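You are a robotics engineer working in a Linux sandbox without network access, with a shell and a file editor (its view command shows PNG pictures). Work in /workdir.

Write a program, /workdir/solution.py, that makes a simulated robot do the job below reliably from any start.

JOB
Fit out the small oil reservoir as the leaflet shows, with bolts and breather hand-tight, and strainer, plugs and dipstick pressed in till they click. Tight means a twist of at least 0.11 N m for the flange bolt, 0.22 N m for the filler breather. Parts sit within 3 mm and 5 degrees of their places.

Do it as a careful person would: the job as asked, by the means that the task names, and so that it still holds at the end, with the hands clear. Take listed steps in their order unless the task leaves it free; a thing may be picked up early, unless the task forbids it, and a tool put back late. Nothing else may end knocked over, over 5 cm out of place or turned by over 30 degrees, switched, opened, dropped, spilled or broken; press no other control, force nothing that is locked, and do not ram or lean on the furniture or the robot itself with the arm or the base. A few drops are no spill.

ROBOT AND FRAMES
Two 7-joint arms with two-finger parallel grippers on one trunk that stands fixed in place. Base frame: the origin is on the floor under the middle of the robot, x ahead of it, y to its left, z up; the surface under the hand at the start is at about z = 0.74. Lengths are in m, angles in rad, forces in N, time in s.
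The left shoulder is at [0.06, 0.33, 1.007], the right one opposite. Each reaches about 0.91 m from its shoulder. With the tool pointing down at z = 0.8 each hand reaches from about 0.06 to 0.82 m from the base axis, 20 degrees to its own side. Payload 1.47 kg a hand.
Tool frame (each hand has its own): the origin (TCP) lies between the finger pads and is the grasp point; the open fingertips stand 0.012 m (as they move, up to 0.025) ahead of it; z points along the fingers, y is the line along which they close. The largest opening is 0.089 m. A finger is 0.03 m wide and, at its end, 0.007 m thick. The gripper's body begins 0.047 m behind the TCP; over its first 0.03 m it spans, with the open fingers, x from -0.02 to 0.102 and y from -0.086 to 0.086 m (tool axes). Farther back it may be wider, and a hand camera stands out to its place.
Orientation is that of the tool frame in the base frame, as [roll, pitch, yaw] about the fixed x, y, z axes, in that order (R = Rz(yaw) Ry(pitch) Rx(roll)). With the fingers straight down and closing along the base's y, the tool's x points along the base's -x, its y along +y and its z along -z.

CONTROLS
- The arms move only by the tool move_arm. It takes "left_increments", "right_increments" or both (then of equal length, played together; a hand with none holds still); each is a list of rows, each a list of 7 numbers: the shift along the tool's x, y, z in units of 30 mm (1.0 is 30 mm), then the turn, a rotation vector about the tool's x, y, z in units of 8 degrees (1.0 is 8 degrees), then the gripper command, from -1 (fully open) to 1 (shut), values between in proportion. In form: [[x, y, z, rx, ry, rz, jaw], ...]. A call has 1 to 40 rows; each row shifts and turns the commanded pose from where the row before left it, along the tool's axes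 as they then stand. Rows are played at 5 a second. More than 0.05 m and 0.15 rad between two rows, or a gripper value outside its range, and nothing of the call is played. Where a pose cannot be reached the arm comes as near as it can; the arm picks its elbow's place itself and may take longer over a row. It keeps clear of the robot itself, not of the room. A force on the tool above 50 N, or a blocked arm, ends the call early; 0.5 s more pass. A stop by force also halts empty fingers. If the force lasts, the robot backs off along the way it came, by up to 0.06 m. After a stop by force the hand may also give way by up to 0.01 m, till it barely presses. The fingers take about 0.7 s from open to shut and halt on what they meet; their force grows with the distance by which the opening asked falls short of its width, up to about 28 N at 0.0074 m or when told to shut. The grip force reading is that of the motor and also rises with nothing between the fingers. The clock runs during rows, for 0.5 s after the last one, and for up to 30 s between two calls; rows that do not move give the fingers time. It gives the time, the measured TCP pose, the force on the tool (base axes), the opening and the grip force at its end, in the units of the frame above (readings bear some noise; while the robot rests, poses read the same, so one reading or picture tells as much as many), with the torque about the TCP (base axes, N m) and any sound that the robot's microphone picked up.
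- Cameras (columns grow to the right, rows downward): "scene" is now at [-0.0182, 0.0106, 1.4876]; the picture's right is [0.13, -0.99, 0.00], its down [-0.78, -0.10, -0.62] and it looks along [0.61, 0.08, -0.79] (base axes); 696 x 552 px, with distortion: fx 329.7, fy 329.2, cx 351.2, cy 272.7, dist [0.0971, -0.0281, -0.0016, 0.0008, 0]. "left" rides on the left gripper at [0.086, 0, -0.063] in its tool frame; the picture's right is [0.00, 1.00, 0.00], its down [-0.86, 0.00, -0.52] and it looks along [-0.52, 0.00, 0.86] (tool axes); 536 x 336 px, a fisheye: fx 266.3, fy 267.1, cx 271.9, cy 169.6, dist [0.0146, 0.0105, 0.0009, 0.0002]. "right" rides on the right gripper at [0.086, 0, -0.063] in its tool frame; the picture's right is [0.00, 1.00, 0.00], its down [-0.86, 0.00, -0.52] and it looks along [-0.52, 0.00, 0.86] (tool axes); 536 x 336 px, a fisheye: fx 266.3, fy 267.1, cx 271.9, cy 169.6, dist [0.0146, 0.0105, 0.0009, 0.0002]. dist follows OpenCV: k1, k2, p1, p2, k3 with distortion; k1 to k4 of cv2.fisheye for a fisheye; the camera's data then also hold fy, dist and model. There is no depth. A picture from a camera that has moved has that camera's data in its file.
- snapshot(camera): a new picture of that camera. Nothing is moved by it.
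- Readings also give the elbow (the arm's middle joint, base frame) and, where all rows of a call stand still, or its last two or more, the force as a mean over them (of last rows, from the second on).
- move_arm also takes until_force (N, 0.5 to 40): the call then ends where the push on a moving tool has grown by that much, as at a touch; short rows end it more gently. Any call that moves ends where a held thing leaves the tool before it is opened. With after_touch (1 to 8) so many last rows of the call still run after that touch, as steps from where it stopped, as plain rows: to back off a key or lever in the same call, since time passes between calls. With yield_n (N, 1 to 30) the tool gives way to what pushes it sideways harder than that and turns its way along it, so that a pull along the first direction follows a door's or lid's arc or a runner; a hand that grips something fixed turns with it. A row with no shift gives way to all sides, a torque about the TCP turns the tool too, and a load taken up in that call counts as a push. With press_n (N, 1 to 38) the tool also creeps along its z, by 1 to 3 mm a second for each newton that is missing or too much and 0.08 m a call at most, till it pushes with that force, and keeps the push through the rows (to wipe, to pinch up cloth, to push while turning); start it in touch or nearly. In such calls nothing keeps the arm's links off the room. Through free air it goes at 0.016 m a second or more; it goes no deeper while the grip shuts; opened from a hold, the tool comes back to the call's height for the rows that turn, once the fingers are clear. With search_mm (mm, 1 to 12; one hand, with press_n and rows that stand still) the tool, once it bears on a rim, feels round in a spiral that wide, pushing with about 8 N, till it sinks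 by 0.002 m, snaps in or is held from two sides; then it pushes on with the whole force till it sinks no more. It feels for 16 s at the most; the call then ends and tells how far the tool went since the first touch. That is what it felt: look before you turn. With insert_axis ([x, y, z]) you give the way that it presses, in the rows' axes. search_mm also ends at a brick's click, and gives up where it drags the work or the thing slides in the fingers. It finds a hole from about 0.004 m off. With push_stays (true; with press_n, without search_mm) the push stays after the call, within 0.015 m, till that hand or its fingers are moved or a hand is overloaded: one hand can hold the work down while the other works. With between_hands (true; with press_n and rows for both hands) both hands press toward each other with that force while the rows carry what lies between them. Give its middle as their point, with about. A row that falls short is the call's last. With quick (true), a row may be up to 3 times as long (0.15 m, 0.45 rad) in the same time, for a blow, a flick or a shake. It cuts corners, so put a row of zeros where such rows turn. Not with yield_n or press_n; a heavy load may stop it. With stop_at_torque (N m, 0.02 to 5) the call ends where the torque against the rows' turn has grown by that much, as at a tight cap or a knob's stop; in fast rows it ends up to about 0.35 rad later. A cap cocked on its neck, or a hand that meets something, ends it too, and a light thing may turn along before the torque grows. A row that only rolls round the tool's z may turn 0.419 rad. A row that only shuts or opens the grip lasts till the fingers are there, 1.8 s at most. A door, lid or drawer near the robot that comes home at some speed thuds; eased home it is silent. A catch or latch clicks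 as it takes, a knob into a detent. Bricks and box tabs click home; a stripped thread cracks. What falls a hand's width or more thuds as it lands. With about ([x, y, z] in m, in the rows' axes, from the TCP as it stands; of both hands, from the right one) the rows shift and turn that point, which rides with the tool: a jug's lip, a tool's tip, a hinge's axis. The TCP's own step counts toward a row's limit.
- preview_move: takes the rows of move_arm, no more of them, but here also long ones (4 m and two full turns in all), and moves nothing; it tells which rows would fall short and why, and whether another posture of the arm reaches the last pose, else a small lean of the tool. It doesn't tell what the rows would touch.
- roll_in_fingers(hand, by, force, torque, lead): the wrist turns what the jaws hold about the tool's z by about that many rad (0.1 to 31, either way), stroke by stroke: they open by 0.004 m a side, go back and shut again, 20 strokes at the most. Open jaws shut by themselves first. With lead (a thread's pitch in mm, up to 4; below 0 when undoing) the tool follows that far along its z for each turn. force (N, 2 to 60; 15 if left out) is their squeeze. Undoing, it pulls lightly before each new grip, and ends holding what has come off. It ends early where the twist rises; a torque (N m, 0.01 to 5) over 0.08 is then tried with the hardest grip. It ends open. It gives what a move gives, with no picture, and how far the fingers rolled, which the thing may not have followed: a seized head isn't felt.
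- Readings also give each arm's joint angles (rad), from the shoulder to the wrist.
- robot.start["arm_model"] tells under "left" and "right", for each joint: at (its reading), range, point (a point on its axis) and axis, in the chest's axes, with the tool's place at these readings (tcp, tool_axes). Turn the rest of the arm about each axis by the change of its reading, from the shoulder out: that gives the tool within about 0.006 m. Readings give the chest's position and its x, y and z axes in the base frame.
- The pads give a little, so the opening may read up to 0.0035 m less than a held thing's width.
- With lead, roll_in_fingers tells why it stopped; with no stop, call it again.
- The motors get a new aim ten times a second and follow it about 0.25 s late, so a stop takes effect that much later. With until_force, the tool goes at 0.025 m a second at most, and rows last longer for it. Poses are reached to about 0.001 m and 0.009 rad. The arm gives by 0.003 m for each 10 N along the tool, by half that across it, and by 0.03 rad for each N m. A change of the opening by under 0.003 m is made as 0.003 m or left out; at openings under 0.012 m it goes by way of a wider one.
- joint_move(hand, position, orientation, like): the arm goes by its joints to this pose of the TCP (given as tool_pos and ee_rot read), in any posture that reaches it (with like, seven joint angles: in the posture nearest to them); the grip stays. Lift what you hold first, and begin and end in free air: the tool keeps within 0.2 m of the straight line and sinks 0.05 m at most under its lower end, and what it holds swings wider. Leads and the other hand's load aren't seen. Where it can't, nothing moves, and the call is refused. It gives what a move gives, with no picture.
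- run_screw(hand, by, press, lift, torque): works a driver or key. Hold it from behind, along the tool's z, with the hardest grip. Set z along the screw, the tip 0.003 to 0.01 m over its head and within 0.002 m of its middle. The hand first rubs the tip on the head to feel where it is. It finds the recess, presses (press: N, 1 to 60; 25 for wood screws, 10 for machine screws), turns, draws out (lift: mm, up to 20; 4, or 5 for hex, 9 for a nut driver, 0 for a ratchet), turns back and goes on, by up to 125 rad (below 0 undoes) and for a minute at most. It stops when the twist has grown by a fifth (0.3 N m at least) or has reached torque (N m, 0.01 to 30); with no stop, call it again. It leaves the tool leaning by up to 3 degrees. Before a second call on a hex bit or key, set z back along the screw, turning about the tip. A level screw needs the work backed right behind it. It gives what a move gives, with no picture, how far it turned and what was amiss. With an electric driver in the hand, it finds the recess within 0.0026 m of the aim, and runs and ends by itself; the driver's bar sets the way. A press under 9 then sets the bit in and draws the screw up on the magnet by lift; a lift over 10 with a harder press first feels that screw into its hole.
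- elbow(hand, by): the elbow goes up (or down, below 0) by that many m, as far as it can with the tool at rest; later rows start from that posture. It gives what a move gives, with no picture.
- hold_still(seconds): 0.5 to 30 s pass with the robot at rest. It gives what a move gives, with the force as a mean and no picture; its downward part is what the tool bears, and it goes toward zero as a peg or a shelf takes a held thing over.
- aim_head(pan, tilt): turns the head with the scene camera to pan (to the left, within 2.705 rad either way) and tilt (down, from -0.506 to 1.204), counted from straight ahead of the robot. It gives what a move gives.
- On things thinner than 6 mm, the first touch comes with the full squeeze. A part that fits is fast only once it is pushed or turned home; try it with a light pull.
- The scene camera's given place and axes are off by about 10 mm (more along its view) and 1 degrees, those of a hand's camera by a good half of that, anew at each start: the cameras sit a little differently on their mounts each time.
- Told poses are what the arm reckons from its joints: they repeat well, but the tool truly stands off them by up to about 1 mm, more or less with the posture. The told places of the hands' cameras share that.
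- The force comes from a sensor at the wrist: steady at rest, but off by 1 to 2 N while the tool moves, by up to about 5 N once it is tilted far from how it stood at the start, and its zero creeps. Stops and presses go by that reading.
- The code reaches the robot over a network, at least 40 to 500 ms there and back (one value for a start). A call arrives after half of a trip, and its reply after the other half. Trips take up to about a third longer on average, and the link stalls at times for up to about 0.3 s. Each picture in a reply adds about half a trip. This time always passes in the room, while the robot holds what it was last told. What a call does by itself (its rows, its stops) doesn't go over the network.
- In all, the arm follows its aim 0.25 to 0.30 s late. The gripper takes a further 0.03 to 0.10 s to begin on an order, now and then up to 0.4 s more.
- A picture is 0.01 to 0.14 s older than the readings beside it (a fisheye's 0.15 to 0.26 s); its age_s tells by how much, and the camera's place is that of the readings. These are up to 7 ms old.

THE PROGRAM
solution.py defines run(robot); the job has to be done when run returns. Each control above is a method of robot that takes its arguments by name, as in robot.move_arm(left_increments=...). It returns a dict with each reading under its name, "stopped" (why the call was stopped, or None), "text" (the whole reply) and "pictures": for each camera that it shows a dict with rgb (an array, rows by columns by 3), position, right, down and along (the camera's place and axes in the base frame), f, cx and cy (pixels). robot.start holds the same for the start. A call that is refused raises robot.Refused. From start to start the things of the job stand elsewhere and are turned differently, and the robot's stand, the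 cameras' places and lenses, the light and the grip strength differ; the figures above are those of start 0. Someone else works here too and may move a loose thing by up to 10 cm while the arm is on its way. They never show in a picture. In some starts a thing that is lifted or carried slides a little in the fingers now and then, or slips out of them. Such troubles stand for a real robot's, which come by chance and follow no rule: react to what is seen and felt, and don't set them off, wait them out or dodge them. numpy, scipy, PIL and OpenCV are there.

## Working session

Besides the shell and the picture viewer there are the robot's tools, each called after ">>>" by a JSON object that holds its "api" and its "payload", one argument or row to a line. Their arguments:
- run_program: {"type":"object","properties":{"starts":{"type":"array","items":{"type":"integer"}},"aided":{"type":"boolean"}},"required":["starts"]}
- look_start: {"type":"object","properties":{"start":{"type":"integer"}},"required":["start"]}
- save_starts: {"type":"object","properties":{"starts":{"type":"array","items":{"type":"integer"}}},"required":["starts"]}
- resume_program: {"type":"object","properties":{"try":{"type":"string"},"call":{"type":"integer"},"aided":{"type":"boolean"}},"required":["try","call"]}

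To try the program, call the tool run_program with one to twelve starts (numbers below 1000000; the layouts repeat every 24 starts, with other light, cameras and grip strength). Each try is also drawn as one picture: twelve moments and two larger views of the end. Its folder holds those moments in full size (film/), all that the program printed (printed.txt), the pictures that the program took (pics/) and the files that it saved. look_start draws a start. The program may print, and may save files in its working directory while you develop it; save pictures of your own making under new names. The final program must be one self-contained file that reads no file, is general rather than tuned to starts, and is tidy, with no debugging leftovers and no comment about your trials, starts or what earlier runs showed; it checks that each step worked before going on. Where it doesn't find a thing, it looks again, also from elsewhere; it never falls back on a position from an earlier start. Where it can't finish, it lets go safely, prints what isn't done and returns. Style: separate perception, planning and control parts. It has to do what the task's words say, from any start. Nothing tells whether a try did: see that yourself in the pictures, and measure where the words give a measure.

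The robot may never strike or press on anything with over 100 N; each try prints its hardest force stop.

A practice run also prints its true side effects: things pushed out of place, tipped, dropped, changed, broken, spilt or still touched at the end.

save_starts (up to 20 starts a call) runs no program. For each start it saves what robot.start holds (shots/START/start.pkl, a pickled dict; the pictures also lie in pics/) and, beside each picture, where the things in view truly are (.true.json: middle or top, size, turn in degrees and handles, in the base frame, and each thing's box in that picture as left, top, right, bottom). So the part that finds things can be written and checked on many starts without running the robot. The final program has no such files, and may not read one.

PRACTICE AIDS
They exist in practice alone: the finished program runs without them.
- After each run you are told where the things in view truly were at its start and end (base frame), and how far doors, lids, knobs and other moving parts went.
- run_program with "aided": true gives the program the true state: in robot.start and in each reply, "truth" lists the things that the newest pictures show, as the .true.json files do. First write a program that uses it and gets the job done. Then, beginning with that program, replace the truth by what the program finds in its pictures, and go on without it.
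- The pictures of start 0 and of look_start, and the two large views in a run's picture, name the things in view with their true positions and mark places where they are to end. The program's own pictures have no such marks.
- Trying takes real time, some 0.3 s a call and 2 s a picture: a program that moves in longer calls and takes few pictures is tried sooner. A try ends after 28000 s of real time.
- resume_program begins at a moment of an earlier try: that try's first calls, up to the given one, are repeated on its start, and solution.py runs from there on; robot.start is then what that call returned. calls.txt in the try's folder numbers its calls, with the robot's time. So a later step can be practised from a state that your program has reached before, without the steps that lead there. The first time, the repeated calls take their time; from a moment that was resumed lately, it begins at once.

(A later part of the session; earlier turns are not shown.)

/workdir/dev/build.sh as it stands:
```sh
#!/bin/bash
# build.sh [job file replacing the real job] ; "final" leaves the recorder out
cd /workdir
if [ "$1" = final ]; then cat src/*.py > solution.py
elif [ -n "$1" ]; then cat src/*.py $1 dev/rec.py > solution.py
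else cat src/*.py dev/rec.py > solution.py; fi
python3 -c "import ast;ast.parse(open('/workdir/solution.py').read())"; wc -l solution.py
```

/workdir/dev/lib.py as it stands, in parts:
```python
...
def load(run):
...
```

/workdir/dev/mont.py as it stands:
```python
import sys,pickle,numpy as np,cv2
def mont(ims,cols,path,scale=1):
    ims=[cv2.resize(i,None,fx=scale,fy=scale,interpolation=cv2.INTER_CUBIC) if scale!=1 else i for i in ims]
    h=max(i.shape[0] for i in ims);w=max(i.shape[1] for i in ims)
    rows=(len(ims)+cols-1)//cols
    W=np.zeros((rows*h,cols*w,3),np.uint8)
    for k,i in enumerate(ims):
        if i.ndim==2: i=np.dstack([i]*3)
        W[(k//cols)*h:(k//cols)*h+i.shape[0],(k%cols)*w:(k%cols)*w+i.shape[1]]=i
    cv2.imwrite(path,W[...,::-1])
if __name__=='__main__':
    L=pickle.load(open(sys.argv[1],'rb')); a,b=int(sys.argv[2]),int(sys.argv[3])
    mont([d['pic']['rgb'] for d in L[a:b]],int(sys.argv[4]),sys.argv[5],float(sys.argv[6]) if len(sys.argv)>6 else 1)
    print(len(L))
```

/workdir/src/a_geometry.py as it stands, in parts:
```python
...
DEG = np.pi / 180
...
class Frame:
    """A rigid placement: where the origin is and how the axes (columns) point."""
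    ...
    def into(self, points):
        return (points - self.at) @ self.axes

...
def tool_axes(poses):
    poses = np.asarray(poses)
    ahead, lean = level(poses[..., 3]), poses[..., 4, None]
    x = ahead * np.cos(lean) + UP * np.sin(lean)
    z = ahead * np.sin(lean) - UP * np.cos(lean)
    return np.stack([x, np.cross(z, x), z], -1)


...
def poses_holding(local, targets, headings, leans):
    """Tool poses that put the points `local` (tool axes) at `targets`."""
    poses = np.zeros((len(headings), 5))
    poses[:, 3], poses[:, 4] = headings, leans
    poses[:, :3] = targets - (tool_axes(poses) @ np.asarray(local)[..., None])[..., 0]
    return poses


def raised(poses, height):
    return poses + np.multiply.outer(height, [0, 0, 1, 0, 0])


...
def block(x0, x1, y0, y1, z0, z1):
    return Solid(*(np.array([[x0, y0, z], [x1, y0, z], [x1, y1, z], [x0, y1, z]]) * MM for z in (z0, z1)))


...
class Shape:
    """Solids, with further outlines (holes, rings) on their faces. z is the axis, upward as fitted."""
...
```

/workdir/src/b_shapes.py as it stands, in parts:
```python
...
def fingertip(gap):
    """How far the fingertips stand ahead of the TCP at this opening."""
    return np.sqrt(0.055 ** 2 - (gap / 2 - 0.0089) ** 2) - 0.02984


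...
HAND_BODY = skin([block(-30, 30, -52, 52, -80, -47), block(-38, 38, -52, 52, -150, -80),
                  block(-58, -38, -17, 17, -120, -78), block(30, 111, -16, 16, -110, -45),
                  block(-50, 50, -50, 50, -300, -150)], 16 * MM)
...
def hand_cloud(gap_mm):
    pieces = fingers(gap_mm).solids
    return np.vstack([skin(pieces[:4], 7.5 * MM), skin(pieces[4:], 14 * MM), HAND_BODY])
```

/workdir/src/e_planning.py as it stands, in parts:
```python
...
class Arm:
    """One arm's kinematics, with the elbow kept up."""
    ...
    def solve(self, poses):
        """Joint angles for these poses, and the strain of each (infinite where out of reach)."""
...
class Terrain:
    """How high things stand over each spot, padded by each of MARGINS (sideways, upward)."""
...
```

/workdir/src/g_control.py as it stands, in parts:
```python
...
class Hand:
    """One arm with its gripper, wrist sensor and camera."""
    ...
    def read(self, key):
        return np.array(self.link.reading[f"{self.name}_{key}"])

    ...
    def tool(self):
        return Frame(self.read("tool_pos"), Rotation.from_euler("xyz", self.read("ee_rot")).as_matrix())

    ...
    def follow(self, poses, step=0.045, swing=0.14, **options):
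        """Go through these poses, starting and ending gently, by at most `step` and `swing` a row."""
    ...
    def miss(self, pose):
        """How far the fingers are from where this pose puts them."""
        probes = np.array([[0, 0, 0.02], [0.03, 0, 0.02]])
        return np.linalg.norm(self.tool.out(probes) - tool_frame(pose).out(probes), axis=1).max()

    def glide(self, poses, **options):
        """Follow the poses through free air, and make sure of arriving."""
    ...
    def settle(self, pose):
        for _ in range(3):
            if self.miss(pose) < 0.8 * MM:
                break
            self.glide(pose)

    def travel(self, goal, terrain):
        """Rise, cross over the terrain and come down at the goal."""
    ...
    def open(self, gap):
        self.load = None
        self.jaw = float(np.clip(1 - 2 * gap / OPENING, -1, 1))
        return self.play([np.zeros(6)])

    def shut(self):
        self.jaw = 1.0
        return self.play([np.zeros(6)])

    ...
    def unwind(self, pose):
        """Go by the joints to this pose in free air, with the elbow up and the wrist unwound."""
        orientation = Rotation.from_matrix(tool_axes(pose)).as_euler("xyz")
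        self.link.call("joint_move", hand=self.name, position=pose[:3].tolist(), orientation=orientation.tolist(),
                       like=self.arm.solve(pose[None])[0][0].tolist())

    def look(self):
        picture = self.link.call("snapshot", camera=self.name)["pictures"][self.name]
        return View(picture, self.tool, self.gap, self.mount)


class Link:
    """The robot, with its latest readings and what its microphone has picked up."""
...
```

```bash
cd /workdir && cat > dev/t17.py <<'E'
exec(open('/workdir/dev/lib.py').read())
st=pickle.load(open('shots/2/start.pkl','rb')); A=Arm('right',st); B=Arm('left',st)
print(A.limits.T)
for x in(.3,.38,.46,.55):
  for z in (.86,1.0):
    for lean in(90,70,50,-30,-50,-90):
        o=[]
        for arm,h in((A,90),(B,-90)):
            p=np.array([[x,0,z,(h if lean>0 else h+180)*DEG,lean*DEG]]); q,s=arm.solve(p); o.append('%s %.2f'%(np.round(q[0],1),s[0]))
        print(x,z,lean,*o)
E
python3 dev/t17.py; grep -A25 "start 21\b" alltruth.txt | head -40; head -c 600 alltruth.txt
```

```text
[[-3.0543 -2.0246 -3.0543 -0.0524 -3.0543 -1.6581 -3.0543]
 [ 3.0543  2.0595  3.0543  3.1591  3.0543  3.1067  3.0543]]
0.3 0.86 90 [ 0.3  0.3  0.   2.7  1.9  1.5 -3. ] inf [ 0.3  0.3  0.   2.7  1.9  1.5 -3. ] inf
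0.3 0.86 70 [ 0.5 -0.   0.   2.8  1.9  1.1 -2.8] 0.55 [ 0.5 -0.   0.   2.8  1.9  1.1 -2.8] 0.55
0.3 0.86 50 [ 0.8 -0.2  0.   2.7  1.7  0.6 -2.4] 0.09 [ 0.8 -0.2  0.   2.7  1.7  0.6 -2.4] 0.09
0.3 0.86 -30 [ 0.9 -0.2  0.   2.7  1.   0.4  1.6] 0.15 [ 0.9 -0.2  0.   2.7  1.   0.4  1.6] 0.15
0.3 0.86 -50 [ 0.8 -0.2  0.   2.7  1.7  0.6  0.8] 0.03 [ 0.8 -0.2  0.   2.7  1.7  0.6  0.8] 0.03
0.3 0.86 -90 [0.3 0.3 0.  2.7 1.9 1.5 0.1] 0.04 [0.3 0.3 0.  2.7 1.9 1.5 0.1] 0.04
0.3 1.0 90 [ 0.4 -0.3  0.   2.9  1.9  1.3 -2.6] 0.43 [ 0.4 -0.3  0.   2.9  1.9  1.3 -2.6] 0.43
0.3 1.0 70 [ 0.6 -0.5  0.   2.8  1.6  0.9 -2.2] 0.09 [ 0.6 -0.5  0.   2.8  1.6  0.9 -2.2] 0.09
0.3 1.0 50 [ 0.7 -0.6  0.   2.7  1.1  0.7 -1.7] 0.00 [ 0.7 -0.6  0.   2.7  1.1  0.7 -1.7] 0.00
0.3 1.0 -30 [ 0.8 -0.5  0.   2.6  0.5  0.8  2. ] 0.00 [ 0.8 -0.5  0.   2.6  0.5  0.8  2. ] 0.00
0.3 1.0 -50 [ 0.7 -0.6  0.   2.7  1.1  0.7  1.5] 0.00 [ 0.7 -0.6  0.   2.7  1.1  0.7  1.5] 0.00
0.3 1.0 -90 [ 0.4 -0.3  0.   2.9  1.9  1.3  0.6] 0.16 [ 0.4 -0.3  0.   2.9  1.9  1.3  0.6] 0.16
0.38 0.86 90 [ 0.3  0.4  0.   2.5  1.8  1.5 -2.9] 0.64 [ 0.3  0.4  0.   2.5  1.8  1.5 -2.9] 0.64
0.38 0.86 70 [ 0.4  0.2  0.   2.6  1.8  1.1 -2.7] 0.39 [ 0.4  0.2  0.   2.6  1.8  1.1 -2.7] 0.39
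0.38 0.86 50 [ 0.6  0.   0.   2.5  1.6  0.7 -2.3] 0.02 [ 0.6  0.   0.   2.5  1.6  0.7 -2.3] 0.02
0.38 0.86 -30 [0.7 0.  0.  2.5 0.9 0.5 1.5] 0.00 [ 0.7 -0.   0.   2.5  0.9  0.5  1.5] 0.00
0.38 0.86 -50 [0.6 0.  0.  2.5 1.6 0.7 0.8] 0.00 [0.6 0.  0.  2.5 1.6 0.7 0.8] 0.00
0.38 0.86 -90 [0.3 0.4 0.  2.5 1.8 1.5 0.2] 0.00 [0.3 0.4 0.  2.5 1.8 1.5 0.2] 0.00
0.38 1.0 90 [ 0.3 -0.1  0.   2.6  1.8  1.4 -2.6] 0.26 [ 0.3 -0.1  0.   2.6  1.8  1.4 -2.6] 0.26
0.38 1.0 70 [ 0.4 -0.2  0.   2.6  1.6  1.  -2.2] 0.00 [ 0.4 -0.2  0.   2.6  1.6  1.  -2.2] 0.00
0.38 1.0 50 [ 0.6 -0.3  0.   2.5  1.1  0.8 -1.8] 0.00 [ 0.6 -0.3  0.   2.5  1.1  0.8 -1.8] 0.00
0.38 1.0 -30 [ 0.6 -0.3  0.   2.3  0.6  0.8  1.9] 0.00 [ 0.6 -0.3  0.   2.4  0.6  0.8  1.9] 0.00
0.38 1.0 -50 [ 0.6 -0.3  0.   2.5  1.1  0.8  1.3] 0.00 [ 0.6 -0.3  0.   2.5  1.1  0.8  1.3] 0.00
0.38 1.0 -90 [ 0.3 -0.1  0.   2.6  1.8  1.4  0.6] 0.00 [ 0.3 -0.1  0.   2.6  1.8  1.4  0.6] 0.00
0.46 0.86 90 [ 0.2  0.5  0.   2.3  1.8  1.5 -2.8] 0.51 [ 0.2  0.5  0.   2.3  1.8  1.5 -2.8] 0.51
0.46 0.86 70 [ 0.3  0.3  0.   2.3  1.7  1.1 -2.6] 0.30 [ 0.3  0.3  0.   2.3  1.7  1.1 -2.6] 0.30
0.46 0.86 50 [ 0.5  0.2  0.   2.3  1.4  0.8 -2.3] 0.00 [ 0.5  0.2  0.   2.3  1.4  0.8 -2.3] 0.00
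0.46 0.86 -30 [0.6 0.2 0.  2.2 0.9 0.6 1.5] 0.00 [0.6 0.2 0.  2.2 0.9 0.6 1.5] 0.00
0.46 0.86 -50 [0.5 0.2 0.  2.3 1.4 0.8 0.9] 0.00 [0.5 0.2 0.  2.3 1.4 0.8 0.9] 0.00
0.46 0.86 -90 [0.2 0.5 0.  2.3 1.8 1.5 0.3] 0.00 [0.2 0.5 0.  2.3 1.8 1.5 0.3] 0.00
0.46 1.0 90 [ 0.2  0.2  0.   2.3  1.8  1.4 -2.5] 0.21 [ 0.2  0.2  0.   2.3  1.8  1.4 -2.5] 0.21
0.46 1.0 70 [ 0.3 -0.   0.   2.3  1.5  1.1 -2.2] 0.00 [ 0.3 -0.   0.   2.3  1.5  1.1 -2.2] 0.00
0.46 1.0 50 [ 0.4 -0.1  0.   2.2  1.1  0.9 -1.8] 0.00 [ 0.4 -0.1  0.   2.2  1.1  0.9 -1.8] 0.00
0.46 1.0 -30 [ 0.5 -0.   0.   2.1  0.6  0.9  1.8] 0.00 [ 0.5 -0.   0.   2.1  0.6  0.9  1.8] 0.00
0.46 1.0 -50 [ 0.4 -0.1  0.   2.2  1.1  0.9  1.3] 0.00 [ 0.4 -0.1  0.   2.2  1.1  0.9  1.3] 0.00
0.46 1.0 -90 [0.2 0.2 0.  2.3 1.8 1.4 0.6] 0.00 [0.2 0.2 0.  2.3 1.8 1.4 0.6] 0.00
0.55 0.86 90 [ 0.2  0.7  0.   1.9  1.7  1.5 -2.7] 0.36 [ 0.2  0.7  0.   1.9  1.7  1.5 -2.7] 0.36
0.55 0.86 70 [ 0.3  0.5  0.   2.   1.6  1.1 -2.5] 0.17 [ 0.3  0.5  0.   2.   1.6  1.1 -2.5] 0.17
0.55 0.86 50 [ 0.4  0.4  0.   2.   1.3  0.8 -2.1] 0.00 [ 0.4  0.4  0.   2.   1.3  0.8 -2.1] 0.00
0.55 0.86 -30 [0.5 0.4 0.  1.9 0.8 0.7 1.5] 0.00 [0.5 0.4 0.  1.9 0.8 0.7 1.5] 0.00
0.55 0.86 -50 [0.4 0.4 0.  2.  1.3 0.8 1. ] 0.00 [0.4 0.4 0.  2.  1.3 0.8 1. ] 0.00
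0.55 0.86 -90 [0.2 0.7 0.  1.9 1.7 1.5 0.5] 0.00 [0.2 0.7 0.  1.9 1.7 1.5 0.5] 0.00
0.55 1.0 90 [ 0.2  0.4  0.   2.   1.7  1.4 -2.4] 0.11 [ 0.2  0.4  0.   2.   1.7  1.4 -2.4] 0.11
0.55 1.0 70 [ 0.3  0.3  0.   2.   1.4  1.2 -2.2] 0.00 [ 0.3  0.3  0.   2.   1.4  1.2 -2.2] 0.00
0.55 1.0 50 [ 0.4  0.2  0.   1.9  1.   1.  -1.8] 0.00 [ 0.4  0.2  0.   1.9  1.   1.  -1.8] 0.00
0.55 1.0 -30 [0.4 0.2 0.  1.8 0.6 1.  1.7] 0.00 [0.4 0.2 0.  1.8 0.6 1.  1.7] 0.00
0.55 1.0 -50 [0.4 0.2 0.  1.9 1.  1.  1.3] 0.00 [0.4 0.2 0.  1.9 1.  1.  1.3] 0.00
0.55 1.0 -90 [0.2 0.4 0.  2.  1.7 1.4 0.7] 0.00 [0.2 0.4 0.  2.  1.7 1.4 0.7] 0.00
-- 0
   blue port plug [0.471, -0.366, 0.752] [0.028, 0.028, 0.024] 43.0 0 [0.74, 0.764] 
   bolt holder [0.514, -0.257, 0.751] [0.18, 0.092, 0.022] -87.0 0 [0.74, 0.762] 
   cork gasket [0.674, 0.404, 0.755] [0.124, 0.132, 0.003] -58.0 0 [0.754, 0.757] 
   cover plate [0.47, 0.355, 0.753] [0.124, 0.132, 0.026] 141.0 0 [0.74, 0.766] 
   dipstick [0.634, -0.132, 0.808] [0.024, 0.024, 0.112] -61.0 0 [0.752, 0.864] 
   dipstick stand [0.634, -0.132, 0.79] [0.058, 0.058, 0.1] -61.0 0 [0.74, 0.84] 
   filler breather [0.757, -0.223, 0.763] [0.053, 0.048, 0.046] -28.0 0 [0.74, 0.786] 
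   filler scre
```

```bash
cd /workdir && cat > dev/j_hand.py <<'E'
def run(robot):
    link=Link(robot); B,A=[Hand(link,n) for n in('left','right')]; bench=.74
    for h in (A,B): h.unwind(h.home)
    T=Terrain(bench,[(Shape([block(480,1000,-800,800,740,890)]),Frame(np.zeros(3)))])
    def tr(h,tag):
        robot.tag=tag; h.look(); t=[t for t in robot.log[-1]['truth'] if t['name']=='flange bolt' and np.linalg.norm(t['centre']-h.tool.at)<.06]
        print(tag,[(np.round(h.tool.into(np.array(u['centre']))*1e3,1).tolist(),u['yaw'],u['tilt']) for u in t],round(h.gap*1e3,1),h.read('wrist_force'))
    c=np.array([.634,-.294,.7535]); p=poses_holding([0,0,fingertip(.01)],c,[-18*DEG],[0])[0]
    A.open(.03); A.travel(raised(p,.13),T); A.glide(raised(p,.03)); tr(A,'pre'); A.glide(p); A.settle(p); A.shut(); A.glide(raised(p,.15)); tr(A,'held'); A.load=np.zeros((1,3))
    m=np.array([.42,0,.98]); s=float(robot.start['left_tool_pos'][0]>0)
    pa=poses_holding([0,0,fingertip(.01)+.0025],m,[90*DEG],[90*DEG])[0]
    A.travel(pa,T); A.settle(pa); tr(A,'presented')
    B.open(.035); pb=poses_holding([0,0,fingertip(.017)+.0025],m,[-90*DEG],[90*DEG])[0]
    back=lambda p,d: p-np.r_[tool_axes(p)[:,2]*d,0,0]
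    B.travel(back(pb,.1),T); tr(B,'far'); B.glide(back(pb,.03)); tr(B,'near')
    r=B.follow([pb],step=.01,until_force=4); print(r['stopped'],B.miss(pb),r['text'][-300:]); B.settle(pb); tr(B,'at')
    B.shut(); tr(B,'shut'); print(A.read('wrist_force')); A.open(.03); tr(B,'released'); A.glide(back(A.pose,.06)); tr(B,'away'); B.load=np.zeros((1,3))
    A.travel(A.home,T); B.travel(np.array([.42,.0,.95,-40*DEG,0]),T); tr(B,'upright')
E
dev/build.sh dev/j_hand.py
```

```text
1128 solution.py
```

>>> {"api": "run_program", "payload": {
  "starts": [21],
  "aided": true
}}

```text
start 21: the program ran to its end; ended at 59 s after 35 calls; force stops 0; side effects: ot bolt1 is still touched; picture: runs/017_start21/film.png
truly, at the start (base frame, m): cork gasket middle [0.661, 0.336, 0.755], turned -95.0 degrees; cover plate middle [0.495, 0.365, 0.753], turned 6.0 degrees; filler screen middle [0.436, -0.365, 0.758], turned -163.0 degrees; suction strainer middle [0.423, 0.123, 0.761], turned -97.0 degrees; flange bolt middle [0.634, -0.294, 0.752], turned -78.0 degrees; flange bolt middle [0.806, -0.418, 0.752], turned -140.0 degrees; flange bolt middle [0.475, -0.014, 0.752], turned 112.0 degrees; flange bolt middle [0.39, -0.121, 0.752], turned -67.0 degrees; filler breather middle [0.748, -0.199, 0.763], turned 112.0 degrees; red port plug middle [0.458, 0.044, 0.752], turned 85.0 degrees; blue port plug middle [0.408, -0.246, 0.752], turned -95.0 degrees; dipstick middle [0.654, -0.138, 0.808], turned -113.0 degrees; dipstick stand middle [0.654, -0.138, 0.79], turned -113.0 degrees; bolt holder middle [0.535, -0.274, 0.751], turned -89.0 degrees
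truly, at the end (base frame, m): cork gasket middle [0.661, 0.336, 0.755], turned -95.0 degrees; cover plate middle [0.495, 0.365, 0.753], turned 6.0 degrees; filler screen middle [0.436, -0.365, 0.758], turned -163.0 degrees; suction strainer middle [0.423, 0.123, 0.761], turned -97.0 degrees; flange bolt middle [0.422, -0.001, 0.923], turned 20.0 degrees; flange bolt middle [0.806, -0.418, 0.752], turned -140.0 degrees; flange bolt middle [0.475, -0.014, 0.752], turned 112.0 degrees; flange bolt middle [0.39, -0.121, 0.752], turned -67.0 degrees; filler breather middle [0.748, -0.199, 0.763], turned 112.0 degrees; red port plug middle [0.458, 0.044, 0.752], turned 85.0 degrees; blue port plug middle [0.408, -0.246, 0.752], turned -95.0 degrees; dipstick middle [0.654, -0.138, 0.808], turned -113.0 degrees; dipstick stand middle [0.654, -0.138, 0.79], turned -113.0 degrees; bolt holder middle [0.535, -0.274, 0.751], turned -89.0 degrees
pre [([-0.2, 0.1, 57.1], -78.0, 180)] 30.0 [0.  0.1 0.2]
held [([1.3, 0.3, 26.6], -78.0, 179)] 8.4 [ 0.1 -0.1 -0.2]
presented [([1.3, 0.2, 26.8], 0.0, 90)] 8.4 [ 0.3  0.1 -0.7]
far [] 34.8 [ 0.  -1.3 -3.8]
near [([1.4, 0.1, 57.6], 0.0, 90)] 34.8 [ 0.2 -1.3 -3.9]
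None 0.00032353239037380085 ht_joint angles: [0.009, 0.093, 0.168, 2.491, 1.705, 1.468, -2.588]
right_elbow: [0.1391, -0.3211, 1.2941]
left joints allow a turn about the tool's z of: [2.094, -5.585]
chest position: [-0.0, 0.0, 1.007]
chest axes: [[1.0, 0.0, 0.0], [0.0, 1.0, 0.0], [0.0, 0.0, 1.0]]
head pan, tilt: [0.072, 0.923]
at [([1.3, -0.1, 27.6], 0.0, 90)] 34.8 [ 0.1 -1.4 -3.7]
shut [([1.4, -0.2, 27.7], 0.0, 90)] 16.8 [ 0.3 -1.1 -3.6]
[-0.2 -0.2 -0.3]
released [([1.4, -0.3, 27.6], 0.0, 90)] 16.8 [ 0.1 -1.3 -3.7]
away [([1.5, -0.2, 27.6], 0.0, 90)] 16.8 [ 0.1 -1.3 -3.7]
upright [([1.3, -0.1, 27.7], 20.0, 0)] 16.8 [ 0.3 -0.2  0.2]
cpu 0 pictures 10
```

```bash
cd /workdir && grep -h "down\|press" runs/00[5-9]_start2/printed.txt | cut -c1-230 | head -40; python3 - <<'E'
exec(open('/workdir/dev/lib.py').read())
print(len(HAND_BODY),len(hand_cloud(30)))
E
```

```text
5 down 11.9 [0.3298, 0.4501, 0.7647] [-3.141, 0.0, 1.573] F [-0.7, -0.6, 2.4] T [0.1, -0.01, 0.01] gap 0.0 22.1 q [-0.4, -0.096, -0.021, 2.871, -0.003, 0.367, 1.155] {'stopped': "stopped in row 6 (left hand): the force on the tool
    jgo(b,h,spot+off+[0,0,.12],R2); b.line(h,spot+off+[0,0,.01],R2); down(b,h,.02,2,.004); b.grip(h,.07); p,R=b.pose(h); b.line(h,p-R[:,2]*.06+[0,0,.03]); t=b.snap(h,'stood')['truth']; print([x for x in t if 'strainer' in x['name'
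5 down 11.9 [0.3301, 0.4498, 0.7647] [-3.141, 0.0, 1.573] F [-0.8, -0.6, 2.4] T [0.1, -0.01, 0.0] gap 0.0 22.1 q [-0.398, -0.094, -0.021, 2.871, -0.003, 0.367, 1.155] {}
20 down 32.2 [0.433, 0.4885, 0.7959] [-3.137, -0.96, 1.921] F [-0.1, 0.0, 0.7] T [-0.04, -0.03, 0.01] gap 0.0415 27.7 q [-0.354, 0.44, 0.394, 2.222, -1.066, 1.325, 2.705] {}
38 down 55.5 [0.4701, -0.0098, 0.8856] [-3.14, -0.002, 1.569] F [0.2, 0.1, 0.2] T [-0.03, 0.04, 0.01] gap 0.0248 28.0 q [0.103, 0.361, 0.651, 1.902, -0.264, 0.965, 2.443] {}
39 press 58.2 [0.4703, -0.0112, 0.8822] [-3.142, 0.0, 1.569] F [-9.6, 6.6, 28.5] T [0.21, 0.43, 0.06] gap 0.0248 27.9 q [0.11, 0.372, 0.644, 1.901, -0.269, 0.958, 2.449] {'heard': 'snap'}
56 down 79.0 [0.4184, -0.009, 0.9084] [3.136, 0.0, 1.579] F [-0.5, -0.3, 0.0] T [0.04, 0.03, 0.0] gap 0.026 27.3 q [0.054, 0.185, 0.738, 2.047, -0.155, 0.96, 2.452] {}
75 down 103.7 [0.4695, -0.0102, 0.9111] [-3.141, 0.0, 1.574] F [0.8, -2.2, -6.3] T [0.01, 0.04, -0.09] gap 0.0329 28.2 q [0.129, 0.312, 0.623, 1.874, -0.211, 1.019, 2.414] {}
846 1330
```

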